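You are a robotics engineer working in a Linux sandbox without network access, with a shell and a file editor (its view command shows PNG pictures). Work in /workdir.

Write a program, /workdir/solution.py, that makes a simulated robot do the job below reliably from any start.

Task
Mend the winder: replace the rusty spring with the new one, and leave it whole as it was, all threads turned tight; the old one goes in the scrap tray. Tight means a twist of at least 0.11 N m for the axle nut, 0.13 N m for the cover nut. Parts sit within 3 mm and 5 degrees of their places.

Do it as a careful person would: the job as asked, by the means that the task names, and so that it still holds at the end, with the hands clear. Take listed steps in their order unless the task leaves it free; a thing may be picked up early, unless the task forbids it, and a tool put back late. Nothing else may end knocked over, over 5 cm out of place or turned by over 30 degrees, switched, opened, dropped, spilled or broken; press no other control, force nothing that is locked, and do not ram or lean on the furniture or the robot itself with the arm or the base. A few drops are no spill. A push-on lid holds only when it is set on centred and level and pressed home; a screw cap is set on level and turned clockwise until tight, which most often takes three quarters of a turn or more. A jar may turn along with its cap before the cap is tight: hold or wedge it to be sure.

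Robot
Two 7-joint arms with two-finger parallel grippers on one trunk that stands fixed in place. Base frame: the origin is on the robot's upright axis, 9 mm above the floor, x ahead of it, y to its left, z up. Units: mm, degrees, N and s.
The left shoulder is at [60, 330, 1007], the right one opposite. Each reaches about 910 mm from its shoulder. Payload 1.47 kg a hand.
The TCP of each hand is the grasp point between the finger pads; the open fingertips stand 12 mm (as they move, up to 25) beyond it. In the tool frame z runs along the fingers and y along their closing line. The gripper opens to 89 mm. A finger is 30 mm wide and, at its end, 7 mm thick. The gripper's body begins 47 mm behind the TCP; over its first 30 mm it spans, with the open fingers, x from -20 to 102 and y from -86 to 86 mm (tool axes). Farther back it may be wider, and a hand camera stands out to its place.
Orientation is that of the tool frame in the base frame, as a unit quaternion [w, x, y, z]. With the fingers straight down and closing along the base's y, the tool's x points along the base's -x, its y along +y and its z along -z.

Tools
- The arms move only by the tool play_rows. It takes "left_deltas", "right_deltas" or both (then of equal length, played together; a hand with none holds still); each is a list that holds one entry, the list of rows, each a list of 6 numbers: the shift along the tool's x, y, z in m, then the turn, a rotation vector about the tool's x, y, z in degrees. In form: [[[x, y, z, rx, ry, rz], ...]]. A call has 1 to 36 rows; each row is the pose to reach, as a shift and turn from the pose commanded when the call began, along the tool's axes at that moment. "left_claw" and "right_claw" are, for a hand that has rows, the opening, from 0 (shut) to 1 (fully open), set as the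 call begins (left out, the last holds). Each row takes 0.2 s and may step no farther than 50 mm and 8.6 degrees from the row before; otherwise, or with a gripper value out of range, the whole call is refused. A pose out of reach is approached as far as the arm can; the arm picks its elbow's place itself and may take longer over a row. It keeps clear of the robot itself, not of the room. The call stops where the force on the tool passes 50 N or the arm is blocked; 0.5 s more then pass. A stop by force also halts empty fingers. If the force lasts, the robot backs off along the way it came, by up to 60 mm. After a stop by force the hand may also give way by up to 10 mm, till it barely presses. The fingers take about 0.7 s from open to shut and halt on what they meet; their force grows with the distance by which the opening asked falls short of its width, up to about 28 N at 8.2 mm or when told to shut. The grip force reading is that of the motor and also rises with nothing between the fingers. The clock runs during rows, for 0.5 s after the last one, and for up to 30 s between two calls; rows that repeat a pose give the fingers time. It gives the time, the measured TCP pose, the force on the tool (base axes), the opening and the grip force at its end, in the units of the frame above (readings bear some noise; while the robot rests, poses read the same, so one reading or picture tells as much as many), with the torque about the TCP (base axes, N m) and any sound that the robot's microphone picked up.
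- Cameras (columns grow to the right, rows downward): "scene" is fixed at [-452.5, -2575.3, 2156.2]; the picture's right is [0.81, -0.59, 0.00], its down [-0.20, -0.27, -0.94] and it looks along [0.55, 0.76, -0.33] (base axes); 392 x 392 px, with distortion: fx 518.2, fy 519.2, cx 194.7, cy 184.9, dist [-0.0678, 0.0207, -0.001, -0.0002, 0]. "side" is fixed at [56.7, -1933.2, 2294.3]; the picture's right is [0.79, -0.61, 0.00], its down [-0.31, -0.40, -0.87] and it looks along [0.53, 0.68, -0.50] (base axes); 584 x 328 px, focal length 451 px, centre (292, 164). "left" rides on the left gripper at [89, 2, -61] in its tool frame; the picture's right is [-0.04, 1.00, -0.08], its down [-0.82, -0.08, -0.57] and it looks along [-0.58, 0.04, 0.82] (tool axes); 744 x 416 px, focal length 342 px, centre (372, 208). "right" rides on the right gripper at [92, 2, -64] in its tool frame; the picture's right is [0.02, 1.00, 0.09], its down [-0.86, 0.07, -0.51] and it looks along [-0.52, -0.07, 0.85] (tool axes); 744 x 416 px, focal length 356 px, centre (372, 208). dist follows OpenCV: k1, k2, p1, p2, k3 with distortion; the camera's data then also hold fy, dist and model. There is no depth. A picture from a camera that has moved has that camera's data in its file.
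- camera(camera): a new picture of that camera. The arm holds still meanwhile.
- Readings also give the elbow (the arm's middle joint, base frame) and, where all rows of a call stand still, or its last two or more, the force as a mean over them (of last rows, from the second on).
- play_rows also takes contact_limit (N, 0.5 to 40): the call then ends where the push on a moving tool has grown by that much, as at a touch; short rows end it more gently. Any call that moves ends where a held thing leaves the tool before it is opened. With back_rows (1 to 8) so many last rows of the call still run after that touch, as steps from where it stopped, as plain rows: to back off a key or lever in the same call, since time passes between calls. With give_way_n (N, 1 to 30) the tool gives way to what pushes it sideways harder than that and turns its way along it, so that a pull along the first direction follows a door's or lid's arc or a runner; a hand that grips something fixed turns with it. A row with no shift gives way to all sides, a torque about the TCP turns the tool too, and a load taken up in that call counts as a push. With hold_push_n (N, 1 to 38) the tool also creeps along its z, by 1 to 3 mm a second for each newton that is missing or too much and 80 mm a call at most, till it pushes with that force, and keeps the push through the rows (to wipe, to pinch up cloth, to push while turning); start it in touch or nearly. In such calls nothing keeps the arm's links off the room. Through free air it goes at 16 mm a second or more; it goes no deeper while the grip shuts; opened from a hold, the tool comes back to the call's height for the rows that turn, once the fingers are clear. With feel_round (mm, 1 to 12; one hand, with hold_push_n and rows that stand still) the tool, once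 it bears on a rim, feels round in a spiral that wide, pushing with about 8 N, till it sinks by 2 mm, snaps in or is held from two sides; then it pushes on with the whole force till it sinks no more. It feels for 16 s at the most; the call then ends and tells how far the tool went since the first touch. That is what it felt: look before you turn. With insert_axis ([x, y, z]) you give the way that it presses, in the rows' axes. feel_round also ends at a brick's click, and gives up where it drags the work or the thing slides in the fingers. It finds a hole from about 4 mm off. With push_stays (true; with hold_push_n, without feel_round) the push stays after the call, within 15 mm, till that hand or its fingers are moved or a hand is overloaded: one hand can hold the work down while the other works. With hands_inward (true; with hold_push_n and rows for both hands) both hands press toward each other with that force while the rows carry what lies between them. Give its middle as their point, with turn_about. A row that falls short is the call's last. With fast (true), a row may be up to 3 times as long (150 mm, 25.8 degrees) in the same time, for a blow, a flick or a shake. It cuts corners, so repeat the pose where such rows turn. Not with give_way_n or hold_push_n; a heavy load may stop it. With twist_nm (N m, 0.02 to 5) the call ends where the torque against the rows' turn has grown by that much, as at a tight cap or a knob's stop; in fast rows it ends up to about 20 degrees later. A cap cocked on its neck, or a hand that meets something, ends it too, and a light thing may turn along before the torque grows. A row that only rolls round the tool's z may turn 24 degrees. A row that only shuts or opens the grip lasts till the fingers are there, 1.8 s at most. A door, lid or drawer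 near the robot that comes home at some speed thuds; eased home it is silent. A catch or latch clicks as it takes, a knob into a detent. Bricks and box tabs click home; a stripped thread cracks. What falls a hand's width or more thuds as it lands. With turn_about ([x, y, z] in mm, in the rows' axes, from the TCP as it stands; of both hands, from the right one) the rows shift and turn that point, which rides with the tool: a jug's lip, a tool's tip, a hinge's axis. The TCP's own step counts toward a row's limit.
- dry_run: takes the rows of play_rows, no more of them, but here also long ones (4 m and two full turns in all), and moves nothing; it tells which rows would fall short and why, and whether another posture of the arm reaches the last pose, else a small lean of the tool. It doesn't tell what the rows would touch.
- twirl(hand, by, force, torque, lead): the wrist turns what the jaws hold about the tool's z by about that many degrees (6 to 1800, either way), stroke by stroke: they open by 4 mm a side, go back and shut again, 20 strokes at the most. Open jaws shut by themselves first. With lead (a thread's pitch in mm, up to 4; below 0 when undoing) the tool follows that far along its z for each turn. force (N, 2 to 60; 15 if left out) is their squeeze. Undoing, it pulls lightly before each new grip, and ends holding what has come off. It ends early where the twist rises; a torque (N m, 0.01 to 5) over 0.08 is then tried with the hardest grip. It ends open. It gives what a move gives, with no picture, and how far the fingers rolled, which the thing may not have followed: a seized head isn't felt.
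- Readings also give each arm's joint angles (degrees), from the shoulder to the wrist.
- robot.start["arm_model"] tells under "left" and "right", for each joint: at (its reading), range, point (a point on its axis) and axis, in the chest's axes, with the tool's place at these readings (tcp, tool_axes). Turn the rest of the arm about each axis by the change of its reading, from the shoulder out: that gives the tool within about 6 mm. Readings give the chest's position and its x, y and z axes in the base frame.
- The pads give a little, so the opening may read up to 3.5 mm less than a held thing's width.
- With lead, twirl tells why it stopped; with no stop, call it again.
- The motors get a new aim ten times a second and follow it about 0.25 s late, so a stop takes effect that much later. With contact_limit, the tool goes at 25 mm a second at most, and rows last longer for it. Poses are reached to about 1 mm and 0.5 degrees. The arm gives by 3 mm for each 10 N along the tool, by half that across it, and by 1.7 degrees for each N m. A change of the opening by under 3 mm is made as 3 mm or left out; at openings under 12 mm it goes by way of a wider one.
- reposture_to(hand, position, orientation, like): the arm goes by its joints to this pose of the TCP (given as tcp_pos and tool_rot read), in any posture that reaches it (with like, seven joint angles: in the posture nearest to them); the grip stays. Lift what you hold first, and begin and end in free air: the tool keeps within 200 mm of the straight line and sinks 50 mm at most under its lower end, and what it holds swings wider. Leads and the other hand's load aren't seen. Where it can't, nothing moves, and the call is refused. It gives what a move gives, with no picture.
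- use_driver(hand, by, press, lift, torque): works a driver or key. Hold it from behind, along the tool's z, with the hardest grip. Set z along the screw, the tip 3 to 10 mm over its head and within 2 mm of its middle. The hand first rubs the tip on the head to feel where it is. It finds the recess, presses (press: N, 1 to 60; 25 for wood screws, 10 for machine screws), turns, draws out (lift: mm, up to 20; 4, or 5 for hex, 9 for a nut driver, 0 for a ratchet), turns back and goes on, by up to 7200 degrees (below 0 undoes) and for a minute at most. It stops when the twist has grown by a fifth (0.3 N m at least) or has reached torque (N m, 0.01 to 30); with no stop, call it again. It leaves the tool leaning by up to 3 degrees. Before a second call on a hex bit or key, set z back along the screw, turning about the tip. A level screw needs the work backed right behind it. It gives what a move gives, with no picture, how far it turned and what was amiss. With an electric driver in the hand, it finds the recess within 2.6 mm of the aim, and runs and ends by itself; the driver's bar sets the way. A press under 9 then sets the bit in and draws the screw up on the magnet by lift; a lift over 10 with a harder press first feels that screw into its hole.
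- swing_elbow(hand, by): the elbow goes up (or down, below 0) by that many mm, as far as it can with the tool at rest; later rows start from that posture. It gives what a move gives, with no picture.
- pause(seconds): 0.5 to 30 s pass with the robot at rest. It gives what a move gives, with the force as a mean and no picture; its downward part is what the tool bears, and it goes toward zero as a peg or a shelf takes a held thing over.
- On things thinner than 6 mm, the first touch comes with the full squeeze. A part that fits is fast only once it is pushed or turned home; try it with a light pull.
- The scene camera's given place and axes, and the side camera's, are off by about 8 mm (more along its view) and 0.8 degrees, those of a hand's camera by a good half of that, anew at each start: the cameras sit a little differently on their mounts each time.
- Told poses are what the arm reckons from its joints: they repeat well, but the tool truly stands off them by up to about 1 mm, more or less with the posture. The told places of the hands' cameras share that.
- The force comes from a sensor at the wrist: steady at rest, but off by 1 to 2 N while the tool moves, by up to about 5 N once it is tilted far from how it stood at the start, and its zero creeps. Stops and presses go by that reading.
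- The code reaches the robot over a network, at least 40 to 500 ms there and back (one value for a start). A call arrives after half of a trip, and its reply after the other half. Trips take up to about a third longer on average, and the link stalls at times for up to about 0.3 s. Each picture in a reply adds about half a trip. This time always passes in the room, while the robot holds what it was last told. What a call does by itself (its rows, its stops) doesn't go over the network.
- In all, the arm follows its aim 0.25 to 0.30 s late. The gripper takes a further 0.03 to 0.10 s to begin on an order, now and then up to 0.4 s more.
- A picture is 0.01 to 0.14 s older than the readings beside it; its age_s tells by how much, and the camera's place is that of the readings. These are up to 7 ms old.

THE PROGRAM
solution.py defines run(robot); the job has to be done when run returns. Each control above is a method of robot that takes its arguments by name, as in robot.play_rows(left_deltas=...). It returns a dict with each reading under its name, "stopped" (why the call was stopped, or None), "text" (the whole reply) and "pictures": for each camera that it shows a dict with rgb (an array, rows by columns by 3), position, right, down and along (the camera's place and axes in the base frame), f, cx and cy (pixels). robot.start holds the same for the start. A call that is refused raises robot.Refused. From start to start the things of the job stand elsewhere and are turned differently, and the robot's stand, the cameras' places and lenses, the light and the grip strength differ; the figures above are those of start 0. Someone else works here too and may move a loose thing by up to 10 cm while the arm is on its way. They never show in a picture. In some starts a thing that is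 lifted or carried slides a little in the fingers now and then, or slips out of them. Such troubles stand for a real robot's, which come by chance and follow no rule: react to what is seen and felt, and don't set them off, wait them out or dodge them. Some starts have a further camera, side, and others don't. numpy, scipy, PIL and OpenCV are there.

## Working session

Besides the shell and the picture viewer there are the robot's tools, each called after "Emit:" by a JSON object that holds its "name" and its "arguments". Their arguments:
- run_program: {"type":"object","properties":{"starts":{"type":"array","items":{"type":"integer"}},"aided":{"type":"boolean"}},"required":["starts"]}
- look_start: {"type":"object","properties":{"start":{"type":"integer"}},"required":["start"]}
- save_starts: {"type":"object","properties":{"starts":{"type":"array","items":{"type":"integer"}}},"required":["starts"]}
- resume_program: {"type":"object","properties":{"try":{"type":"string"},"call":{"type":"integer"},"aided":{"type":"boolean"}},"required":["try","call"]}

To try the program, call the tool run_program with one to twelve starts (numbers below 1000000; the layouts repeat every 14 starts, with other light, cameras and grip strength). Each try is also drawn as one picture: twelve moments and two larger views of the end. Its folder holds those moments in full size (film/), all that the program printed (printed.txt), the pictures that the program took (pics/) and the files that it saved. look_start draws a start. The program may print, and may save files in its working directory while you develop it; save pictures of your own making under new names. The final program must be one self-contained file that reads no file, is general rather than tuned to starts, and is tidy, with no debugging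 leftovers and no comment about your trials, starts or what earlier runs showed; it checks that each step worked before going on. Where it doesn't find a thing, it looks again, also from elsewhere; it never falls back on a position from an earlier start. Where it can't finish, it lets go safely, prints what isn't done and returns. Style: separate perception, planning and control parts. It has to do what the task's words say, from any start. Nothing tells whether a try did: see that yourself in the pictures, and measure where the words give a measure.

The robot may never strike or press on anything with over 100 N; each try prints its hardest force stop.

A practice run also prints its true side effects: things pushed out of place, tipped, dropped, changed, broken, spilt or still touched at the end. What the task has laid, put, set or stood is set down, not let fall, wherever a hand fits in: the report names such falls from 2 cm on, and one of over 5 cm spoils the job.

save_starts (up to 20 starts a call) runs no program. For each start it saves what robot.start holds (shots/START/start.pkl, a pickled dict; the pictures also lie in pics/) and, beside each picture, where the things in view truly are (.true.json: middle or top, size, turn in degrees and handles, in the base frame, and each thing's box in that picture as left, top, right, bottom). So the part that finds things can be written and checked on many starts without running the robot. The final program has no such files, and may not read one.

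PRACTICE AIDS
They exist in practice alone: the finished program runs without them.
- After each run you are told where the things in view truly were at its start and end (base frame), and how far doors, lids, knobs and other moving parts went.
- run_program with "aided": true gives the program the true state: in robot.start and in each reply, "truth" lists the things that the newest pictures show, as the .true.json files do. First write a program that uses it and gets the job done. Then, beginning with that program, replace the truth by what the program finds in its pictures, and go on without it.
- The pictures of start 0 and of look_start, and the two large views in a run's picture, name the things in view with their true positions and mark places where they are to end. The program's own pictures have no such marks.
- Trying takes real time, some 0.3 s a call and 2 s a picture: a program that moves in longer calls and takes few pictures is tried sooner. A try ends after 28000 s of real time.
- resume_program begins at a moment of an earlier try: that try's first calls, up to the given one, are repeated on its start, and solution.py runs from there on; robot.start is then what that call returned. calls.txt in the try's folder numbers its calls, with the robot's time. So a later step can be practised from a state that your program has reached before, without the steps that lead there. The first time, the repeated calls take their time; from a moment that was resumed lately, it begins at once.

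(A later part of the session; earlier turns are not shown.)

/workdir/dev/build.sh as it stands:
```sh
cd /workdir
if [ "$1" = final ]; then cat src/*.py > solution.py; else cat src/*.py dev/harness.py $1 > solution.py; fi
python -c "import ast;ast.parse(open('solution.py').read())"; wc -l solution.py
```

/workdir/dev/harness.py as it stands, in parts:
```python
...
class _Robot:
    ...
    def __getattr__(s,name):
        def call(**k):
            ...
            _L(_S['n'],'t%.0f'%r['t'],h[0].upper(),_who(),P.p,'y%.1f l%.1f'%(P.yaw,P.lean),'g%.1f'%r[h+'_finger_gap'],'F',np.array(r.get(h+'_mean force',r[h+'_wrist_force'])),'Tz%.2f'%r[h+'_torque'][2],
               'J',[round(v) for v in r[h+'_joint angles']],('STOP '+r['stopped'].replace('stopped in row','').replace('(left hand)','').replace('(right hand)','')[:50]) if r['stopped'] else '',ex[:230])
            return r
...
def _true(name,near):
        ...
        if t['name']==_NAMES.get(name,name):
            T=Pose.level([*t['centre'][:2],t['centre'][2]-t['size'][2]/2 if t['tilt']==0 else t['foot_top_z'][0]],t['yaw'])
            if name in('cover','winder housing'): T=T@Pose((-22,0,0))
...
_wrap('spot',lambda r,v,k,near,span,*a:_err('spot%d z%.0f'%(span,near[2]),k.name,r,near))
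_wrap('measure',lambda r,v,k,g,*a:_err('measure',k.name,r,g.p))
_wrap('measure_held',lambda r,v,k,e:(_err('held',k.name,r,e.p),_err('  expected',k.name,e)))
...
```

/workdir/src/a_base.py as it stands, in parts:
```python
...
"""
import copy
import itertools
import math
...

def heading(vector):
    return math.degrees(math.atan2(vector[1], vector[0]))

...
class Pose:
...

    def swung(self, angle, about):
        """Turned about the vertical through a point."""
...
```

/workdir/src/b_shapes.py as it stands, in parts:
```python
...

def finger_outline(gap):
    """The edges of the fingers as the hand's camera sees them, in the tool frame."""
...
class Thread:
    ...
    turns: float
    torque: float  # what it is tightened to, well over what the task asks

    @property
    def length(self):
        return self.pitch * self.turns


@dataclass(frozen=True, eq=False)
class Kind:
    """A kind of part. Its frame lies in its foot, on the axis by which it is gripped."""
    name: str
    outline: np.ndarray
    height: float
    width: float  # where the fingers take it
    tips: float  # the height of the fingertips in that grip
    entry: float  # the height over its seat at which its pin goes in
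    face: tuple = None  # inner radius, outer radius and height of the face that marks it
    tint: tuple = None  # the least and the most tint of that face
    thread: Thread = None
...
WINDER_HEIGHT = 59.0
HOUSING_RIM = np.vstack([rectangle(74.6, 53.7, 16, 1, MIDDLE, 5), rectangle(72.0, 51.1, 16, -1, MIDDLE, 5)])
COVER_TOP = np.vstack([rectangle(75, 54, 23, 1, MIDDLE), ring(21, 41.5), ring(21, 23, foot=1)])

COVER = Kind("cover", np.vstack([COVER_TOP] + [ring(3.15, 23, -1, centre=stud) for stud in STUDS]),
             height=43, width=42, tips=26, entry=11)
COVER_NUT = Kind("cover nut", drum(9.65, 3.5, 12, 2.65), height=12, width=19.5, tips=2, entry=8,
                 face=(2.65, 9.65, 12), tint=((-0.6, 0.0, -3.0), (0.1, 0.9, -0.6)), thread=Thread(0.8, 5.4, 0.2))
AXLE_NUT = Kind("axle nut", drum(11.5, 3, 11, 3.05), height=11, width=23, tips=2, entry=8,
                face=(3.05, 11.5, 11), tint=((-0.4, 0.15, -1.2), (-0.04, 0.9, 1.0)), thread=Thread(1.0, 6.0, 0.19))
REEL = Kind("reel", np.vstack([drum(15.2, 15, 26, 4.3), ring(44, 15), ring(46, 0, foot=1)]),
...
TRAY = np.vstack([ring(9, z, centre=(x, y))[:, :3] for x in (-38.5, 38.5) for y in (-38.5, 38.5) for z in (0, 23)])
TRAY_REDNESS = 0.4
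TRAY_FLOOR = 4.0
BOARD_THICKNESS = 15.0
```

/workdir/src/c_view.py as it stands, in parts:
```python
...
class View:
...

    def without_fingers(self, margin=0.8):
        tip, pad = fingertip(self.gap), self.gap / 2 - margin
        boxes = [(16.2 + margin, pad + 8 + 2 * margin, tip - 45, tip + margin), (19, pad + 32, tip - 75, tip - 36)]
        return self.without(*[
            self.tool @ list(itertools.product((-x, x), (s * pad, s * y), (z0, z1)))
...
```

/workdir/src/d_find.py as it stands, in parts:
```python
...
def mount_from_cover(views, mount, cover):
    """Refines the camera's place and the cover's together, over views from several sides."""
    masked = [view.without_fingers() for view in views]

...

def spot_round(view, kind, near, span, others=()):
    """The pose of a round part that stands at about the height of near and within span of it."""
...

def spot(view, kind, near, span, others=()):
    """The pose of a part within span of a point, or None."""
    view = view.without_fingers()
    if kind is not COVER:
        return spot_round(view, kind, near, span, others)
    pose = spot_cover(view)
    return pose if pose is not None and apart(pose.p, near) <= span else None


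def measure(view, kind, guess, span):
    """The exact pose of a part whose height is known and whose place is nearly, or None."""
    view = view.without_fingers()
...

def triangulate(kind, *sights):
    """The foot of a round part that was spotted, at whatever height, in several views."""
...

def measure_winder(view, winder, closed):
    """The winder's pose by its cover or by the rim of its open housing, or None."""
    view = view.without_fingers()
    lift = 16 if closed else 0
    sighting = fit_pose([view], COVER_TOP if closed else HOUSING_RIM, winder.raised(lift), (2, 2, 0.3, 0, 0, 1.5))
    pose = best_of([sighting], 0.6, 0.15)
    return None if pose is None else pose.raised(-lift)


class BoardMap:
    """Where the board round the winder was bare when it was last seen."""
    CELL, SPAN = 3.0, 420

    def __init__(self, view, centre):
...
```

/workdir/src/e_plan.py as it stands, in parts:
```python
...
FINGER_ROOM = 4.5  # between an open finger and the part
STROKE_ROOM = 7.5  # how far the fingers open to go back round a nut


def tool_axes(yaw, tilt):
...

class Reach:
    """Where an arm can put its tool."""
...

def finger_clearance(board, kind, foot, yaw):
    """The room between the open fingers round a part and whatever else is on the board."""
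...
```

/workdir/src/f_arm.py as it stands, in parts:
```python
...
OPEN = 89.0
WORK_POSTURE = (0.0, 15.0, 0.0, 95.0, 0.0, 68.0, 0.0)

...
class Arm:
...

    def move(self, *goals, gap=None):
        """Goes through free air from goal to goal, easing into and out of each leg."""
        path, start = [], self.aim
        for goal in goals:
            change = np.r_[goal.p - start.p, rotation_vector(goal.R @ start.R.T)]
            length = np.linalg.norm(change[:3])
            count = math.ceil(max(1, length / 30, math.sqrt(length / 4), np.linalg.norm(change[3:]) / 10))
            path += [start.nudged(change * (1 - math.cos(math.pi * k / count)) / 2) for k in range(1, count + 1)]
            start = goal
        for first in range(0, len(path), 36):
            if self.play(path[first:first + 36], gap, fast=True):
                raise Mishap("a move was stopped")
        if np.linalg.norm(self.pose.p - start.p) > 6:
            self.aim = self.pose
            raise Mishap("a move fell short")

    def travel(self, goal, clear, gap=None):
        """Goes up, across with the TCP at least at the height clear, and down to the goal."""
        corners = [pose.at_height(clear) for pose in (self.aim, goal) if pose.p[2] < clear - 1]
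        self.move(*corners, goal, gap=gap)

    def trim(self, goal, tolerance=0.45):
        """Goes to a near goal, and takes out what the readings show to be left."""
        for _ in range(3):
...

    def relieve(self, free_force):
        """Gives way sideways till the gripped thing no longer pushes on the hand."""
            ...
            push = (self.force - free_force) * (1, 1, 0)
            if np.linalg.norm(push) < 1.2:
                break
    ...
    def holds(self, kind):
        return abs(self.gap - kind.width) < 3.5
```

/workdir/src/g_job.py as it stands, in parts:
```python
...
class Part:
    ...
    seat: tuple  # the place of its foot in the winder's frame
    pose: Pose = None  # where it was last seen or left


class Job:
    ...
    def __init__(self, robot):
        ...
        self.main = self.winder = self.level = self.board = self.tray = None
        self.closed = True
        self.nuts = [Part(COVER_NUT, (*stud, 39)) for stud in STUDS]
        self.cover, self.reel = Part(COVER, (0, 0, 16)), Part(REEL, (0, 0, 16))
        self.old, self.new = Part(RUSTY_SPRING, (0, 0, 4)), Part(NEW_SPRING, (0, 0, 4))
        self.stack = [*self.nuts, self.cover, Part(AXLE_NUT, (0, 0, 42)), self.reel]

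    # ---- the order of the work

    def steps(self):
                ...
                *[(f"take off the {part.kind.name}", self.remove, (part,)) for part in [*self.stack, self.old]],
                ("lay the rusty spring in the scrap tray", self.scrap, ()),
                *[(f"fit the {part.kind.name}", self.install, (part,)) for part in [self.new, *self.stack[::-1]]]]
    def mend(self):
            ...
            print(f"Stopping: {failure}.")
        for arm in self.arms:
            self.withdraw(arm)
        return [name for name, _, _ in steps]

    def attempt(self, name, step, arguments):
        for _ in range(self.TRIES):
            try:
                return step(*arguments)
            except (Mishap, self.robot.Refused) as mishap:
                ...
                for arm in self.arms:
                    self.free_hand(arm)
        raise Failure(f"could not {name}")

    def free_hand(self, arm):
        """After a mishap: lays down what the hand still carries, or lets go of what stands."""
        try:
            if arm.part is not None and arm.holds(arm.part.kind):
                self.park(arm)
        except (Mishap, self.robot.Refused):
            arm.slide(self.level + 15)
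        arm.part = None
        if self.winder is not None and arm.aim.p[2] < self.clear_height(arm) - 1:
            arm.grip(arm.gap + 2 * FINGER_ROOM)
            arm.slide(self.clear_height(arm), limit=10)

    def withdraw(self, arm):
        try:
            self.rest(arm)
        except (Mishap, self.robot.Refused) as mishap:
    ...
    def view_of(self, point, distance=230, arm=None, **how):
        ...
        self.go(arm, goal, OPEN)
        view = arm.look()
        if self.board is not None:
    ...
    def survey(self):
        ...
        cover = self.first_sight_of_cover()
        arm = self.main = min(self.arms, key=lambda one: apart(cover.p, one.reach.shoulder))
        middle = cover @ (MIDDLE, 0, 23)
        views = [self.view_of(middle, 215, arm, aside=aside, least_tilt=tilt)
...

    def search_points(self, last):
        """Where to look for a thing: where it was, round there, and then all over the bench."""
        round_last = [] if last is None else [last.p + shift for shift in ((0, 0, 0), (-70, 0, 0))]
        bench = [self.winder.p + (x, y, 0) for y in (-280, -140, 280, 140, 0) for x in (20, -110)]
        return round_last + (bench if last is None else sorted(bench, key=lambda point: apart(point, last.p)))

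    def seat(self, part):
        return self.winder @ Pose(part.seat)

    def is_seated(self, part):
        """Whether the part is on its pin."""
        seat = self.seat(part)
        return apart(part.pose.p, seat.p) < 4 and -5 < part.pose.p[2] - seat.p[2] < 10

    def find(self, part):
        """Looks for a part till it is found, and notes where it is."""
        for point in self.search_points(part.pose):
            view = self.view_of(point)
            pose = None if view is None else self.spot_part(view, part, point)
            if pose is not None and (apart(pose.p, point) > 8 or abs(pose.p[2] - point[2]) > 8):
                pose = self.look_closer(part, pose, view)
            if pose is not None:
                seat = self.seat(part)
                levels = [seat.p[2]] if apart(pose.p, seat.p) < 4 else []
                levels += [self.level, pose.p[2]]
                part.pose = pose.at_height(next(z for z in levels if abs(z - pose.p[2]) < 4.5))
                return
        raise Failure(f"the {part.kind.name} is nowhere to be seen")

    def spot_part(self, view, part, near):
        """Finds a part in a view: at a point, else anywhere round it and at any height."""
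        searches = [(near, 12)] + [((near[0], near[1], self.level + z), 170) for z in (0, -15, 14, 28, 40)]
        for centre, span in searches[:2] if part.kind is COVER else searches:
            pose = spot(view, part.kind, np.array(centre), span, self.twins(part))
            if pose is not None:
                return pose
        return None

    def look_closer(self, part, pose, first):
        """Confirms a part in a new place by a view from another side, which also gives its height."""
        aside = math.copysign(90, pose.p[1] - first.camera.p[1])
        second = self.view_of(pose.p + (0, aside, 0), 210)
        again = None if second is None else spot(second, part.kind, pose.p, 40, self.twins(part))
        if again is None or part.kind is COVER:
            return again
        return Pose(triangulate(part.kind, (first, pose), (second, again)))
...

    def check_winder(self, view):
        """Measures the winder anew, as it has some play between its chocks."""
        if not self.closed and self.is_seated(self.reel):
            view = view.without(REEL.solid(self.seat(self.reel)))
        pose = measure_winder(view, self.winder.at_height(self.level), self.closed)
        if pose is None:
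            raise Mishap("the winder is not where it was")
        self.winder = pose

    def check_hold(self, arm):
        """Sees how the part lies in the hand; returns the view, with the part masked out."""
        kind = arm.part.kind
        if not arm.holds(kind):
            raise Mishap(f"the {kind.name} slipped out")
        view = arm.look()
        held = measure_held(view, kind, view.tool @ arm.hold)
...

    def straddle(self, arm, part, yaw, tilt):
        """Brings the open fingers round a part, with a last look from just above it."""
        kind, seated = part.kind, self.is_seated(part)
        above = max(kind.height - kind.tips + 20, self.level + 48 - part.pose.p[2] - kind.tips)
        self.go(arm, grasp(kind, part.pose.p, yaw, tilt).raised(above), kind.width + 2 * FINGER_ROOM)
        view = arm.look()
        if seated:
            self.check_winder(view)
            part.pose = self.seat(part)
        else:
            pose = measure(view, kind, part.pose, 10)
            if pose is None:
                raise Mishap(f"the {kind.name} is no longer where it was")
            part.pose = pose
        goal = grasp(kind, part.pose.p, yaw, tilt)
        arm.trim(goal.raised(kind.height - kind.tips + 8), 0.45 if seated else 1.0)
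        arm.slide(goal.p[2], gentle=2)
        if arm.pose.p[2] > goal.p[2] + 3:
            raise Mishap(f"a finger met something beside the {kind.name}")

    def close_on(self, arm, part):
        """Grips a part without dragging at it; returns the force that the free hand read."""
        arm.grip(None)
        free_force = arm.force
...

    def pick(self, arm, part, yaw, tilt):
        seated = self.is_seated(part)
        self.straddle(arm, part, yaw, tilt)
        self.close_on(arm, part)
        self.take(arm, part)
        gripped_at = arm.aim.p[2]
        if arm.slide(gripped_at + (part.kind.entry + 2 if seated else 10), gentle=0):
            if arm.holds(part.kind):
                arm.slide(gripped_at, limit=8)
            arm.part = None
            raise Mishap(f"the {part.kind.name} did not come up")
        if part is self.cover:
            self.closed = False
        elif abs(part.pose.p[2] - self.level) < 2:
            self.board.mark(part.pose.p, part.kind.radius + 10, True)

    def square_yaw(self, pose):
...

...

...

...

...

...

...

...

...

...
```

View /workdir/view/a.png

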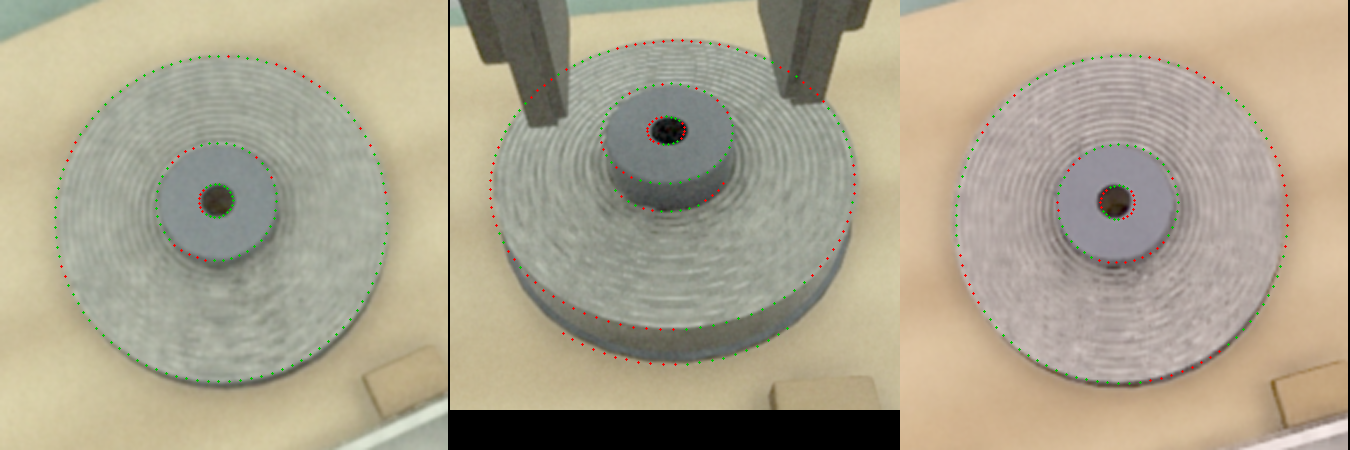

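```bash
cd /workdir && cp -r src /tmp/src013 && python - <<'E'
import pickle
st=pickle.load(open('/workdir/shots/0/start.pkl','rb')); print(st['arm_model']['left']['range'])
E
cat > /tmp/p.py <<'E'
exec(open('/workdir/dev/ed.py').read())
ed('src/a_base.py','''def heading(''','''def tipping(axis):
    """The shortest rotation that takes the vertical to an axis."""
    return Rotation.from_quat([*np.cross(UP, axis), 1 + axis[2] + 1e-9]).as_matrix()


def heading(''','''    def swung(''','''    def toward(self, other):
        """The nudge that leads to another pose."""
        return np.r_[other.p - self.p, rotation_vector(other.R @ self.R.T)]

    def swung(''','''    @property
    def yaw(self):''','''    @property
    def axis(self):
        return self.R[:, 2]

    @property
    def yaw(self):''')
ed('src/b_shapes.py','''rectangle(74.6, 53.7, 16, 1, MIDDLE, 5), rectangle(72.0, 51.1, 16, -1, MIDDLE, 5)])
''','''rectangle(74.8, 53.8, 15.7, 1, MIDDLE, 5), rectangle(72.1, 51.1, 15.7, -1, MIDDLE, 5)])
HOUSING_BULK = np.vstack(  # rim, chocks, axle, studs and rollers
    [HOUSING_RIM, rectangle(87, 66, 10, x=MIDDLE, corner=20)]
    + [ring(radius, z, centre=centre)
       for centre, radius, top in (((0, 0), 4, 50), *[(stud, 5, 47) for stud in STUDS], ((72, -31), 7, 29), ((72, 1), 7, 29))
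       for z in np.linspace(10, top, 4)])[:, :3]
''','''height=43, width=42, tips=26, entry=11)''','''height=43, width=42, tips=26, entry=11, face=(21, 21, 41.5), tint=((-0.32, 0.11, -0.1), (0.0, 0.6, 1.0)))''',
'''    face: tuple = None  #''','''    face: tuple  #''','''    tint: tuple = None  #''','''    tint: tuple  #''',
'''def finger_outline(''','''def finger_boxes(gap, margin=0.0):
    """Boxes round the fingers and their knuckles in the tool frame, each as its three ranges."""
    tip, pad = fingertip(gap), gap / 2 - margin
    sizes = [(16.2 + margin, pad + 8 + 2 * margin, tip - 45, tip + margin), (19, pad + 32, tip - 75, tip - 36)]
    return [((-x, x), sorted((s * pad, s * y)), (z0, z1)) for x, y, z0, z1 in sizes for s in (1, -1)]


def finger_outline(''')
edf('src/c_view.py','without_fingers','''
    def without_fingers(self, margin=0.8):
        return self.without(*[self.tool @ list(itertools.product(*box)) for box in finger_boxes(self.gap, margin)])
''')
D='src/d_find.py'
edf(D,'spot_round','''
def round_marks(view, kind, near, span, others=(), slack=0.0):
    """Where the round face of a part that stands within span of near seems to be, as (score, point).

    slack is the share by which the face may look larger, smaller or oval.
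    """
    inner, outer, height = kind.face
    cell = 0.6 if span < 80 else 1.0
    top = TopView(view, near + UP * height, span + outer + 2, cell)
    dx, dy = (cv2.Sobel(top.colours, cv2.CV_32F, *order) / (8 * cell) for order in ((1, 0), (0, 1)))
    xx, yy, xy = (dx * dx).sum(2), (dy * dy).sum(2), (dx * dy).sum(2)
    weight = top.seen / (xx + yy + 30)

    steps = np.arange(-round(1.2 * outer / cell), round(1.2 * outer / cell) + 1) * cell
    x, y = np.meshgrid(steps, steps)
    radius, angle = np.hypot(x, y), np.arctan2(y, x)
    rims = sum(np.exp(-((radius - edge) / (0.7 + slack * edge)) ** 2) / math.sqrt(edge) for edge in (inner, outer))
    rims /= rims.sum()
    roundness = (cv2.filter2D((xx - yy) * weight, -1, rims * np.cos(2 * angle))
                 + cv2.filter2D(2 * xy * weight, -1, rims * np.sin(2 * angle)))
    face = (radius > min(inner + 1, outer / 2)) & (radius < outer - 1)
    share = cv2.filter2D(top.seen.astype(np.float32), -1, face / face.sum())
    tint = cv2.filter2D(top.tints * top.seen[..., None], -1, face / face.sum()) / (share[..., None] + 1e-3)
    roundness *= ((tint > kind.tint[0]) & (tint < kind.tint[1])).all(2) & (apart(top.points, near) <= span)
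    for other in others:
        roundness *= apart(top.points, view.on_level(view.project(other + UP * height), near[2] + height)) > outer

    marks = []
    while len(marks) < 5 and roundness.max() > 0.2 - 2 * slack:
        marks.append((roundness.max(), top.points[np.unravel_index(roundness.argmax(), roundness.shape)]))
        roundness *= apart(top.points, marks[-1][1]) > 2.5 + 5 * slack * outer
    return marks
''')
edf(D,'spot','''
def spot(view, kind, near, span, others=()):
    """The pose of a part that stands upright at about the height of near and within span of it, or None."""
    view = view.without_fingers()
    if kind is COVER:
        pose = spot_cover(view)
        return pose if pose is not None and np.linalg.norm(pose.p - near) <= span else None
    spread = (2, 2, 0 if kind.thread else 4, 0, 0, 0)  # a nut is too small for its size to tell its height
    return best_of([fit_pose([view], kind.outline, Pose(point - UP * kind.face[2]), spread, (4, 3, 2, 2))
                    for _, point in round_marks(view, kind, near, span, others)], 0.65, 0.6)
''')
edf(D,'measure','''
def measure(view, kind, guess):
    """The exact pose of a part whose height is known and whose place is nearly, or None."""
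    view = view.without_fingers()
    if kind is COVER or guess.lean > 1:
        tip = 3 if guess.lean > 1 else 0
        spread = (3, 3, 1, tip, tip, 2 if kind is COVER else 0)
        return best_of([fit_pose([view], kind.outline, guess, spread, (9, 6, 4, 2.5, 2))], 0.55, 0.4)
    pose = spot(view, kind, guess.p, 10)
    if pose is None:
        return None
    face = UP * kind.face[2]
    start = Pose(view.on_level(view.project(pose.p + face), guess.p[2] + face[2]) - face)
    return fit_pose([view], kind.outline, start, (1, 1, 0, 0, 0, 0), (3, 2, 2)).pose
''')
edf(D,'triangulate','''
def triangulate(views, points):
    """Where the rays of the views through their points meet, and by how much they miss that place."""
    rays = [point - view.camera.p for view, point in zip(views, points)]
    across = [np.eye(3) - np.outer(ray, ray) / (ray @ ray) for ray in rays]
    meeting = np.linalg.lstsq(sum(across), sum(a @ view.camera.p for a, view in zip(across, views)), rcond=None)[0]
    return meeting, np.linalg.norm(across[0] @ (meeting - views[0].camera.p))


def search(views, kind, near, others=()):
    """The pose of a part that two views show somewhere round near, at any height and maybe askew, or None."""
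    views = [view.without_fingers() for view in views]
    marks = [[mark for z in (0, 20, 42) for mark in round_marks(view, kind, near.p + UP * z, 190, others, 0.05)]
             for view in views]
    faces = []
    for pair in sorted(itertools.product(*marks), key=lambda pair: -pair[0][0] - pair[1][0]):
        face, miss = triangulate(views, [point for _, point in pair])
        if miss < 2 and -10 < face[2] - near.p[2] < 95 and all(np.linalg.norm(face - f) > 5 for f in faces):
            faces.append(face)

    def fits(tilts, turns, tip):
        spread = (3, 3, 6, tip, tip, 10 if kind is COVER else 0)
        reaches = (4, 3, 2, 2) if kind.thread else (12, 8, 6, 4, 2.5, 2)
        guesses = [Pose(face, rotation(tilt) @ rotation(UP * (near.yaw + turn)))
                   for face in faces[:4] for tilt in tilts for turn in turns]
        return [fit_pose(views, about_face, guess, spread, reaches) for guess in guesses]

    about_face = kind.outline - kind.face[2] * np.eye(11)[2]
    turns = (0, -15, 15, -30, 30) if kind is COVER else (0,)
    tilts = [rotation(UP * bearing) @ (tilt, 0, 0) for tilt in (14, 34) for bearing in range(tilt, 360, 60)]
    upright = fits([np.zeros(3)], turns, 0)
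    askew = [] if best_of(upright, 0.88, 0.6) else fits(tilts, turns, 12)
    for sighting in askew:
        sighting.support -= 0.05
    pose = best_of(upright + askew, 0.62, 0.6)
    if pose is None and kind is COVER:
        return spot_cover(views[-1])
    return pose and pose @ Pose(-UP * kind.face[2])
''')
P='src/e_plan.py'
ed(P,'''class Reach:''','''def grasp_askew(kind, pose, yaw, tilt):
    """The same grip on a part that may lean."""
    return Pose(pose.p, tipping(pose.axis)) @ grasp(kind, (0, 0, 0), yaw, tilt)


class Reach:''','''STROKE_ROOM = 7.5  # how far the fingers open to go back round a nut
''','''STROKE_ROOM = 7.5  # how far the fingers open to go back round a nut
HAND_BODY = ((-22, 115), (-86, 86), (-120, -47))
''')
edf(P,'finger_clearance','''
def clearance(tool, gap, obstacles, floor):
    """The room round the open hand: to the nearest obstacle point, or below 0 where it dips under the floor."""
    boxes = np.array([*finger_boxes(gap), HAND_BODY])
    lowest = min((tool @ list(itertools.product(*box)))[:, 2].min() for box in boxes)
    if lowest < floor - 0.5:
        return lowest - floor
    local = (tool.inverse() @ obstacles)[:, None]
    return np.maximum(boxes[..., 0] - local, local - boxes[..., 1]).max(2).min()


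@dataclass
class Grip:
    cost: float
    yaw: float
    tilt: float
''')
edf(P,'plan_grips','''
def plan_grip(reach, obstacles, floor, kind, pose, liked_yaw, least_tilt):
    """The best way to grip a loose part: upright, with room for the fingers and near a yaw. Or None."""
    grips = []
    outward = rotation(UP * reach.bearing(pose.p))[:, 0]
    for turn, tilt in itertools.product(range(-180, 180, 10), TILTS):
        yaw = wrapped(liked_yaw + turn)
        tool = grasp_askew(kind, pose, yaw, tilt)
        if (tilt >= least_tilt and abs(tool.yaw) < 150 and tool.axis[2] < -0.6 and tool.axis @ outward > -0.2
                and reach.has(tool, 60)):
            crowding = max(0.0, 6 - clearance(tool, kind.width + 2 * FINGER_ROOM, obstacles, floor))
            grips.append(Grip((tilt + tool.lean) / 2 + abs(turn) / 10 + crowding ** 2, yaw, tilt))
    return min(grips, key=lambda grip: grip.cost, default=None)
''')
edf(P,'carrying','''
def carrying(tool, held, foot, yaw=None):
    """The tool's pose, at this yaw, that stands the held part upright on foot.

    held is the part's pose while the tool is at tool.
    """
    turn = tipping(held.axis).T
    upright = Pose(foot + turn @ (tool.p - held.p), turn @ tool.R)
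    return upright if yaw is None else upright.swung(yaw - upright.yaw, foot)
''')
A='src/f_arm.py'
edf(A,'move','''
    def move(self, *goals, gap=None):
        """Goes through free air from goal to goal, easing into and out of each leg."""
        path, start = [], self.aim
        for goal in goals:
            turn = goal.yaw - start.yaw  # the long way round if need be, as the wrist has its stop behind
            change = start.toward(goal.swung(-turn, goal.p))
            length, angle = np.linalg.norm(change[:3]), math.hypot(turn, np.linalg.norm(change[3:]))
            count = math.ceil(max(1, length / 30, math.sqrt(length / 4), angle / 10))
            for share in (1 - np.cos(np.linspace(0, math.pi, count + 1)[1:])) / 2:
                pose = start.nudged(change * share)
                path.append(pose.swung(turn * share, pose.p))
            start = goal
        for first in range(0, len(path), 36):
            if self.play(path[first:first + 36], gap, fast=True):
                self.check_load()
                raise Mishap("a move was stopped")
        error = self.aim.toward(self.pose)
        if np.linalg.norm(error) > 6:
            self.aim = self.pose
            raise Mishap("a move fell short")
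        self.aim = self.aim.nudged(0.35 * error)  # takes out a lasting offset, but not the scatter
''')
edf(A,'trim','')
edf(A,'slide','''
    def slide(self, point, limit=3.0, gentle=0.0):
        """Goes straight to a point, the last gentle mm slowly; tells whether it met something."""
        way = point - self.aim.p
        path, length = [], np.linalg.norm(way)
        left = length
        while left > 0.01:
            left -= min(left, 1.2) if left < gentle + 1.2 else min(5.0, left - gentle)
            path.append(self.aim.shifted(way * (1 - left / length)))
        met = any(self.play(path[first:first + 36], contact_limit=limit) for first in range(0, len(path), 36))
        self.check_load()
        return met
''')
edf(A,'feel_for_hole','''
    def press(self, feel=0):
        """Presses the held part down lightly, and feels round so many mm for its hole."""
        spiral = {"feel_round": feel} if feel else {}
        self.play([self.aim] * 5, hold_push_n=5 if feel else 7, insert_axis=(-UP @ self.aim.R).tolist(), **spiral)
        self.check_load()
''')
ed(A,'''        return abs(self.gap - kind.width) < 3.5
''','''        return abs(self.gap - kind.width) < 3.5

    def check_load(self):
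        if self.part is not None and not self.holds(self.part.kind):
            part, self.part = self.part, None
            part.pose = self.pose @ self.hold
            raise Mishap(f"the {part.kind.name} slipped out")
''')
F='src/g_job.py'
ed(F,'''    pose: Pose = None  # where it was last seen or left
''','''    pose: Pose = None  # where it was last seen or left
    astray: bool = False  # whether it may have fallen or tipped since
''','''self.scrap, ())''','''self.scrap, (self.old,))''',
'''    def attempt(self, name, step, arguments):''','''    def attempt(self, name, step, parts):''','step(*arguments)','step(*parts)',
'''                for arm in self.arms:
                    self.free_hand(arm)
''','''                for arm in self.arms:
                    self.free_hand(arm)
                for part in parts:
                    part.astray = True
''','''self.reel]

''','''self.reel]
        self.parts = [*self.stack, self.old, self.new]

''')
edf(F,'free_hand','''
    def free_hand(self, arm):
        """After a mishap: lays down what the hand still carries, or lets go of what stands."""
        for tries_left in (2, 1, 0):
            with contextlib.suppress(Mishap, self.robot.Refused):
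                if arm.part is not None and tries_left:
                    self.park(arm)
                elif arm.part is not None:
                    arm.slide(arm.aim.at_height(self.level).p)
                    self.release(arm, arm.pose @ arm.hold)
        arm.part = None
        if self.winder is not None and arm.aim.p[2] < self.clear_height(arm) - 1:
            arm.grip(arm.gap + 2 * FINGER_ROOM)
            arm.slide(arm.aim.at_height(self.clear_height(arm)).p, limit=10)
''')
ed('src/a_base.py','import copy\n','import contextlib\nimport copy\n')
edf(F,'search_points','''
    def search_points(self, last):
        """Where to look for a thing: where it was, round there, and then all over the bench."""
        points = [self.winder.p + (x, y, 0) for y in (-300, -190, -80, 30, 140, 250) for x in (40, -40, -120)]
        if last is None:
            return points
        shifts = ((0, 0, 0), (0, 75, 0), (-60, 0, 0), (0, -75, 0), (60, 0, 0))
        last = last.at_height(min(last.p[2], self.level + 25)).p
        return [last + shift for shift in shifts] + sorted(points, key=lambda point: apart(point, last))
''')
edf(F,'is_seated','''
    def is_seated(self, part):
        """Whether the part is on its pin: a nut on its thread, any other right home."""
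        if part.pose is None:
            return False
        off = self.seat(part).toward(part.pose)
        play = 4 + (part.kind.thread.length if part.kind.thread else 0)
        return apart(off, (0, 0)) < 3.5 and -5 < off[2] < play and part.pose.lean < (12 if part.kind.thread else 3)
''')
edf(F,'find','''
    def find(self, part):
        """Looks for a part till it is found, and notes where it is."""
        twins = [other.pose.p for other in self.nuts if other is not part and other.kind is part.kind]
        views, yaw = [], (part.pose or self.winder).yaw
        for point in self.search_points(part.pose):
            view = self.view_of(point)
            if view is None:
                continue
            if part.pose is not None and not part.astray:
                pose = spot(view, part.kind, part.pose.p, 8, twins)
                part.astray = pose is None
                if pose is not None:
                    part.pose = pose.at_height(part.pose.p[2])
                    return
            for other in sorted(views, key=lambda one: apart(one.camera.p, view.camera.p))[:2]:
                pose = search([other, view], part.kind, Pose.level((*point[:2], self.level), yaw), twins)
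                if pose is not None:
                    self.note(part, pose, view)
                    return
            views.append(view)
        raise Failure(f"the {part.kind.name} is nowhere to be seen")

    def note(self, part, pose, view):
        """Notes a part's new pose; a level one gets the exact height of what it stands on."""
        if apart(pose.p, self.seat(part).p) < 25:
            with contextlib.suppress(Mishap):
                self.check_winder(view.without(part.kind.solid(pose)))
        heights = [z for z in (self.level, self.seat(part).p[2]) if abs(z - pose.p[2]) < 2 and pose.lean < 1]
        part.pose, part.astray = pose.at_height(heights[0]) if heights else pose, False
''')
edf(F,'spot_part',''); edf(F,'look_closer',''); edf(F,'twins','')
edf(F,'check_winder','''
    def check_winder(self, view):
        """Measures the winder anew, as it has some play between its chocks."""
        if not self.closed and self.is_seated(self.reel):
            view = view.without(REEL.solid(self.seat(self.reel)))
        pose = measure_winder(view, self.winder.at_height(self.level), self.closed)
        if pose is None:
            raise Mishap("the winder is not where it was")
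        seated = [part for part in self.parts if self.is_seated(part)]
        self.winder = pose
        for part in seated:
            part.pose = self.seat(part)
''')
ed(F,'''        if not arm.holds(kind):
            raise Mishap(f"the {kind.name} slipped out")
        view = arm.look()''','''        view = arm.look()''')
edf(F,'straddle','''
    def straddle(self, arm, part, yaw, tilt):
        """Brings the open fingers round a part, with a last look from just above it."""
        kind = part.kind
        above = max(kind.height - kind.tips + 20, self.level + 48 - part.pose.p[2] - kind.tips)
        hover = grasp_askew(kind, part.pose, yaw, tilt).raised(above + 0.5 * min(part.pose.lean, 30))
        self.go(arm, hover, kind.width + 2 * FINGER_ROOM)
        view = arm.look()
        if self.is_seated(part):
            self.check_winder(view)
        else:
            pose = measure(view, kind, part.pose)
            if pose is None:
                raise Mishap(f"the {kind.name} is no longer where it was")
            part.pose = pose
        goal = grasp_askew(kind, part.pose, yaw, tilt)
        closing = goal.R[:, 1]
        arm.move(goal.shifted((UP - closing * closing[2]) * (kind.height - kind.tips + 12)))
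        arm.slide(goal.p, gentle=2)
        if arm.pose.p[2] > goal.p[2] + 4:
            self.bumps += [arm.pose @ (0, side * (arm.gap / 2 + 4), fingertip(arm.gap)) for side in (1, -1)]
            raise Mishap(f"a finger met something beside the {kind.name}")
''')
ed(F,'''        self.closed = True
        self.nuts''','''        self.closed = True
        self.bumps = []  # where a finger has met something
        self.nuts''')
edf(F,'pick','''
    def pick(self, arm, part, yaw, tilt):
        self.straddle(arm, part, yaw, tilt)
        free_force = self.close_on(arm, part)
        self.take(arm, part)
        gripped_at = arm.aim.p
        on_pin = apart(part.pose.p, self.seat(part).p) < 10
        lift = max(10, on_pin * (self.seat(part).p[2] + part.kind.entry + 3 - part.pose.p[2]))
        for _ in range(3):
            stuck = arm.slide(gripped_at + UP * lift)
            if not stuck or arm.force[2] < free_force[2] - 3.5:
                break
        if stuck:
            arm.slide(gripped_at, limit=8)
            arm.part = None
            raise Mishap(f"the {part.kind.name} did not come up")
        self.bumps = []
        if part is self.cover:
            self.closed = False
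        elif part.pose.p[2] == self.level:
            self.board.mark(part.pose.p, part.kind.radius + 10, True)
        if part.pose.lean > 1:
            arm.move(arm.aim.at_height(max(self.clear_height(arm), arm.aim.p[2])))
            arm.move(self.carry_pose(arm, (arm.aim @ arm.hold).p))
''')
edf(F,'square_yaw','''
    @property
    def square_yaw(self):
        """The tool's yaw that closes the fingers along the winder's length."""
        return wrapped(self.winder.yaw + 90, 180)

    def best_grip(self, arm, part, least_tilt=0):
        obstacles = np.vstack([self.winder @ HOUSING_BULK, self.tray @ TRAY_RIM, *self.bumps]
                              + [other.pose @ other.kind.outline[:, :3] for other in self.parts
                                 if other is not part and other.pose is not None])
        liked = self.square_yaw + (part.pose.yaw - self.winder.yaw if part is self.cover else 0)
        floor = self.level - BOARD_THICKNESS * (part.pose.p[2] < self.level - 5)
        return plan_grip(arm.reach, obstacles, floor, part.kind, part.pose, liked, least_tilt)
''')
edf(F,'pick_loose','''
    def pick_loose(self, part, arms, least_tilt=0):
        """Picks a loose part up with whichever of the arms takes it best; returns that arm."""
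        grips = {arm: self.best_grip(arm, part, least_tilt) for arm in arms}
        able = [arm for arm in arms if grips[arm] is not None]
        if not able:
            raise Failure(f"the {part.kind.name} is out of reach")
        arm = min(able, key=lambda one: grips[one].cost + 12 * (one is not self.main))
        self.pick(arm, part, grips[arm].yaw, grips[arm].tilt)
        return arm

    def fetch(self, arm, part, tilt):
        """Gets a loose part into a hand with this tilt, by way of a free spot if need be."""
        grip = self.best_grip(arm, part, tilt)
        if grip is None or grip.tilt != tilt or grip.cost > tilt + 40 or part.pose.lean > 1:
            self.park(self.pick_loose(part, self.arms))
            self.find(part)
        self.pick_loose(part, [arm], tilt)
''')
ed(F,'''    def carry_pose(self, arm, foot, yaw):''','''    def carry_pose(self, arm, foot, yaw=None):''',
'''        touched = arm.slide(goal.p[2] - 5, limit=2.5, gentle=9)
        if not arm.holds(arm.part.kind):
            arm.part.pose = Pose(foot)
            raise Mishap(f"the {arm.part.kind.name} slipped out")
''','''        touched = arm.slide(goal.raised(-5).p, limit=2.5, gentle=9)
''','''        self.release(arm, (arm.pose @ arm.hold).at_height(foot[2]))''','''        held = arm.pose @ arm.hold
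        self.release(arm, Pose.level(held.p, held.yaw).at_height(foot[2]))''',
'''            if apart(part.pose.p, self.winder @ (MIDDLE, 0, 0)) > 110 + part.kind.width / 2:
                return''','''            if (part.pose.p[2] == self.level and apart(part.pose.p, self.tray.p) > 60
                    and apart(part.pose.p, self.winder @ (MIDDLE, 0, 0)) > 95):
                return''',
'''            arm, yaw = self.main, self.square_yaw(self.winder)
            self.pick(arm, part, yaw, self.seat_tilt(part))''','''            arm = self.main
            self.pick(arm, part, self.square_yaw, self.seat_tilt(part))''',
'self.seat(part).p, self.square_yaw(self.winder))','self.seat(part).p, self.square_yaw)',
'else self.square_yaw(self.winder)','else self.square_yaw',
'''            self.fetch(part)
''','''            self.fetch(self.main, part, self.seat_tilt(part))
''')
s=open('/workdir/'+F).read(); i=s.index('    def fetch(self, part):'); j=s.index('    def over_seat'); open('/workdir/'+F,'w').write(s[:i]+s[j:])
edf(F,'scrap','''
    def scrap(self, spring):
        """Lays the rusty spring in the tray, and sees that it lies there."""
        self.find_tray()
        self.find(spring)
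        if apart(spring.pose.p, self.tray.p) > 28 or spring.pose.lean > 5:
            arm = min(self.arms, key=lambda one: apart(self.tray.p, one.reach.shoulder))
            tilt = arm.reach.least_tilt(spring.kind, self.tray.p, self.tray_yaw(arm))
            if tilt is None:
                raise Failure("the scrap tray is out of reach")
            self.fetch(arm, spring, tilt)
            self.go(arm, self.carry_pose(arm, self.tray.p + UP * 36, self.tray_yaw(arm)))
            tray = spot_tray(self.check_hold(arm), self.tray.p[2])
            if tray is None or apart(tray.p, self.tray.p) > 15:
                raise Mishap("the tray is no longer where it was")
            self.tray = tray
            self.lay_down(arm, tray @ (0, 0, TRAY_FLOOR), self.tray_yaw(arm))
            if spot(self.find_tray(), spring.kind, self.tray @ (0, 0, TRAY_FLOOR), 28) is None:
                raise Mishap("the rusty spring is not to be seen in the tray")
''')
edf(F,'in_tray','')
edf(F,'put_on','''
    def put_on(self, part):
        """Lowers the held part over its pin: a nut to the start of its thread, others right home."""
        arm, kind = self.main, part.kind
        self.go(arm, self.over_seat(arm, max(kind.entry + 10, 57 - part.seat[2])))
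        view = self.check_hold(arm)
        if part is not self.cover:
            self.check_winder(view)
        for height in (5, 3):
            arm.move(self.over_seat(arm, kind.entry + height))
        bottom = self.over_seat(arm, kind.thread.length if kind.thread else 0).p[2]
        for feel in (4, 4, 5) if kind.thread else (0, 3, 4, 5):
            if kind.thread or self.lower(arm, bottom) > 2.5:
                arm.press(feel)
            if arm.pose.p[2] < bottom + (1.5 if kind.thread else 2.5):
                break
        else:
            raise Mishap(f"the {kind.name} does not go on")
        if kind.thread:
            part.pose, arm.part = self.seat(part), None
            self.screw(part, kind.thread.turns - 0.5)
        else:
            self.release(arm, self.seat(part))

    @staticmethod
    def lower(arm, bottom):
        """Goes down till the held part is borne; returns how far the tool then is above the height bottom."""
        arm.slide(arm.aim.at_height(bottom - 3).p, gentle=6)
        return arm.pose.p[2] - bottom
''')
edf(F,'screw','''
    def screw(self, nut, free_turns):
        """Turns a nut, which the fingers are round, down and tight; briskly for the first free_turns."""
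        arm, kind, thread, stroke = self.main, nut.kind, nut.kind.thread, self.stroke(nut)
        axis, loose = self.seat(nut).p, kind.width + STROKE_ROOM
        arm.grip(loose)
        arm.move(grasp(kind, axis, stroke.middle, stroke.tilt))
        turned, tight, margins = 0.0, False, list(TORQUE_MARGINS)
        while not tight and margins and turned < (thread.turns + 3) * 360:
            brisk = turned + stroke.angle < free_turns * 360
            angle = stroke.angle if brisk else min(stroke.angle, 240)
            lead = thread.pitch * angle / 360
            start = grasp(kind, axis + UP * lead, stroke.high, stroke.tilt)
            arm.swing(axis, stroke.high - arm.aim.yaw, start.p[2] - arm.aim.p[2], gap=loose)
            free_twist = arm.twist(axis)
            stopped = arm.swing(axis, -angle, -lead, gap=0, pace=22 if brisk else 7, twist_nm=0.1)
            turned += stroke.high - arm.aim.yaw + 10 * stopped
            if not arm.holds(kind):
                break
            if stopped or arm.twist(axis) - free_twist > 0.1:
                twist = self.tighten(arm, nut, stroke, thread.tight + margins[0])
                tight = twist >= thread.tight + margins[0]
                margins = margins[1:] if twist > 0.08 else margins
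        arm.grip(loose)
        arm.swing(axis, stroke.middle - arm.aim.yaw)
        if not tight:
            raise Mishap(f"the {kind.name} does not come tight")
''')
edf(F,'tighten','''
    def tighten(self, arm, nut, stroke, torque):
        """Takes a fresh grip and turns on in small steps, up to a torque; returns the most that the nut bore."""
        axis = self.seat(nut).p
        arm.grip(nut.kind.width + STROKE_ROOM)
        arm.swing(axis, stroke.middle + 20 - arm.aim.yaw)
        arm.move(grasp(nut.kind, axis, stroke.middle + 20, stroke.tilt))
        arm.grip(None)
        free_twist, most = arm.twist(axis), 0.0
        free_force = self.close_on(arm, nut)
        for count in range(12):
            arm.play([arm.aim.swung(-3, axis)] * 3)
            twist = arm.twist(axis) - free_twist
            most = max(most, twist)
            if most >= torque or twist < most - 0.06 or (count >= 3 and most < 0.04):
                break
            arm.relieve(free_force, 3)
        return most
''')
ed(A,'''    def relieve(self, free_force):''','''    def relieve(self, free_force, tolerance=1.2):''','np.linalg.norm(push) < 1.2','np.linalg.norm(push) < tolerance',
'''WORK_POSTURE =''','''TORQUE_MARGINS = (0.08, 0.07, 0.06, 0.05, 0.04, 0.03, 0.02)  # sought beyond tight; less each time the pads slip
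WORK_POSTURE =''')
ed('src/b_shapes.py','''    torque: float  # what it is tightened to, well over what the task asks''','''    tight: float  # the least twist that counts as tight''','Thread(0.8, 5.4, 0.2)','Thread(0.8, 5.4, 0.13)','Thread(1.0, 6.0, 0.19)','Thread(1.0, 6.0, 0.11)',
'TRAY_REDNESS = 0.4\n','TRAY_RIM = np.vstack([rectangle(46, 46, z) for z in (8, 16, 24)])[:, :3]\nTRAY_REDNESS = 0.4\n')
edf(D,'measure_winder','''
def measure_winder(view, winder, closed):
    """The winder's pose by its cover or by the rim of its open housing, or None."""
    view = view.without_fingers()
    outline, lift = (COVER_TOP, 16) if closed else (HOUSING_RIM, 0)

    def fit(x, y):
        return fit_pose([view], outline, winder.shifted((x, y, lift)), (2, 2, 0.3, 0, 0, 1.5))

    pose = (best_of([fit(0, 0)], 0.6, 0.15)
            or best_of([fit(*shift) for shift in itertools.product(range(-16, 17, 4), repeat=2)], 0.7, 0.4))
    return pose and pose.raised(-lift)
''')
ed('dev/harness.py',"_wrap('measure',lambda r,v,k,g,*a:","_wrap('search',lambda r,v,k,near,*a:_err('search',k.name,r,near.p))\n_wrap('plan_grip',lambda r,reach,*a:_L('   grip',reach.shoulder[1]>0 and 'L' or 'R',r and '%.0f y%.0f t%.0f'%(r.cost,r.yaw,r.tilt)))\n_wrap('measure',lambda r,v,k,g,*a:",
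"if t['tilt']==0 else t['foot_top_z'][0]]","]","[:50]) if r['stopped']","[:70]) if r['stopped']")
E
python /tmp/p.py && cat > /tmp/t.py <<'E'
exec(open('/workdir/dev/off.py').read())
import time
_b=best_of; S=[]
def best_of(s,*a): S[:]=s; return _b(s,*a)
N={'reel':'strap reel','cover':'winder cover'}
def go(r,a,b,kinds=(COVER,REEL,COVER_NUT,AXLE_NUT,NEW_SPRING,RUSTY_SPRING)):
    vs=[load(f'runs/{r}/v{n:03d}.pkl') for n in (a,b)]; W=Pose(*vs[1].d['winder'])
    near=Pose.level(vs[1].on_level(vs[1].centre,W.p[2]),W.yaw)
    for k in kinds:
        t0=time.time(); p=search(vs,k,near); 
        print(r,a,b,k.name,None if p is None else ((p@(0,0,k.height/2)).round(1),round(p.lean)),[(t['centre'],t['tilt']) for t in tr(vs[0],N.get(k.name,k.name))],['%.2f'%s for s in sorted([s.support for s in S if s.visible>.6])[::-1][:3]],'%.1fs'%(time.time()-t0))
go('013_start3',20,21); go('013_start3',22,23); go('013_start3',21,24)
E
python /tmp/t.py
```

```text
[[-175.0, 175.0], [-116.0, 118.0], [-175.0, 175.0], [-3.0, 181.0], [-175.0, 175.0], [-95.0, 178.0], [-175.0, 175.0]]
013_start3 20 21 cover (array([752.9, 344.3, 773.5]), 0) [([752.0, 322.0, 774.0], 0)] ['0.94', '0.94', '0.65'] 4.2s
013_start3 20 21 reel (array([658.3, 149.8, 774.7]), 15) [([658.0, 150.0, 776.0], 14)] ['0.84', '0.83', '0.83'] 1.4s
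013_start3 20 21 cover nut (array([635. ,  77.5, 757.7]), 0) [([635.0, 78.0, 759.0], 0), ([691.0, 32.0, 759.0], 0)] ['0.97', '0.95', '0.95'] 0.6s
013_start3 20 21 axle nut None [([597.0, 81.0, 758.0], 0)] ['0.55', '0.54', '0.53'] 0.7s
013_start3 20 21 new spring (array([640.3,   1.2, 758.2]), 0) [([640.0, 1.0, 759.0], 0)] ['1.00', '1.00', '0.80'] 0.7s
013_start3 20 21 rusty spring (array([736.1, 167.7, 763.9]), 17) [([736.0, 167.0, 763.0], 0)] ['0.75', '0.74', '0.74'] 1.2s
013_start3 22 23 cover (array([752.9, 344.3, 773.2]), 0) [([752.0, 322.0, 774.0], 0)] ['0.96', '0.95', '0.95'] 0.9s
013_start3 22 23 reel (array([658.4, 149.7, 775.8]), 14) [([658.0, 150.0, 776.0], 14)] ['0.77', '0.76', '0.75'] 1.4s
013_start3 22 23 cover nut (array([691. ,  32.1, 757.9]), 0) [([635.0, 78.0, 759.0], 0), ([691.0, 32.0, 759.0], 0)] ['0.95', '0.74', '0.34'] 0.5s
013_start3 22 23 axle nut None [([597.0, 81.0, 758.0], 0)] ['0.49', '0.49', '0.48'] 0.7s
013_start3 22 23 new spring (array([640.4,   1.3, 758.1]), 0) [([640.0, 1.0, 759.0], 0)] ['0.95', '0.61', '0.60'] 0.7s
013_start3 22 23 rusty spring (array([736.4, 167.6, 762.2]), 0) [([736.0, 167.0, 763.0], 0)] ['0.72', '0.69', '0.69'] 1.1s
013_start3 21 24 cover (array([752.9, 344.3, 773.3]), 0) [([752.0, 322.0, 774.0], 0)] ['0.93', '0.93', '0.93'] 0.8s
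013_start3 21 24 reel (array([658.5, 149.7, 775.3]), 15) [([658.0, 150.0, 776.0], 14)] ['0.86', '0.85', '0.85'] 1.4s
013_start3 21 24 cover nut (array([635.1,  77.6, 758.1]), 0) [([635.0, 78.0, 759.0], 0), ([691.0, 32.0, 759.0], 0)] ['0.97', '0.97', '0.97'] 0.5s
013_start3 21 24 axle nut (array([597.5,  81.2, 756.8]), 0) [([597.0, 81.0, 758.0], 0)] ['1.00', '1.00', '0.53'] 0.6s
013_start3 21 24 new spring (array([640.3,   1.4, 758.6]), 0) [([640.0, 1.0, 759.0], 0)] ['1.00', '0.70', '0.70'] 0.7s
013_start3 21 24 rusty spring (array([735.6, 167.2, 763.5]), 0) [([736.0, 167.0, 763.0], 0)] ['0.87', '0.87', '0.83'] 1.1s
```

```bash
cd /workdir && cat > /tmp/t2.py <<'E'
exec(open('/workdir/dev/off.py').read())
ims=[]
for r,n,k in (('013_start3',20,RUSTY_SPRING),('013_start3',21,RUSTY_SPRING),('012_start0',21,RUSTY_SPRING),('013_start3',19,NEW_SPRING)):
    v=load(f'runs/{r}/v{n:03d}.pkl'); T=tpose(tr(v,k.name)[0]); s=fit_pose([v],k.outline,T,(1,1,0,0,0,0),(2,2)); print(s.support,s.pose.p-T.p); ims.append(draw(v,[(k.outline,s.pose)],-380,8))
montage(ims,4)
E
python /tmp/t2.py
```

```text
0.8045977011494253 [0.83 0.26 0.  ]
0.7816091954022989 [-0.03  0.32  0.  ]
0.6571428571428571 [0.79 1.01 0.  ]
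0.9734513274336283 [1.48 1.5  0.  ]
```

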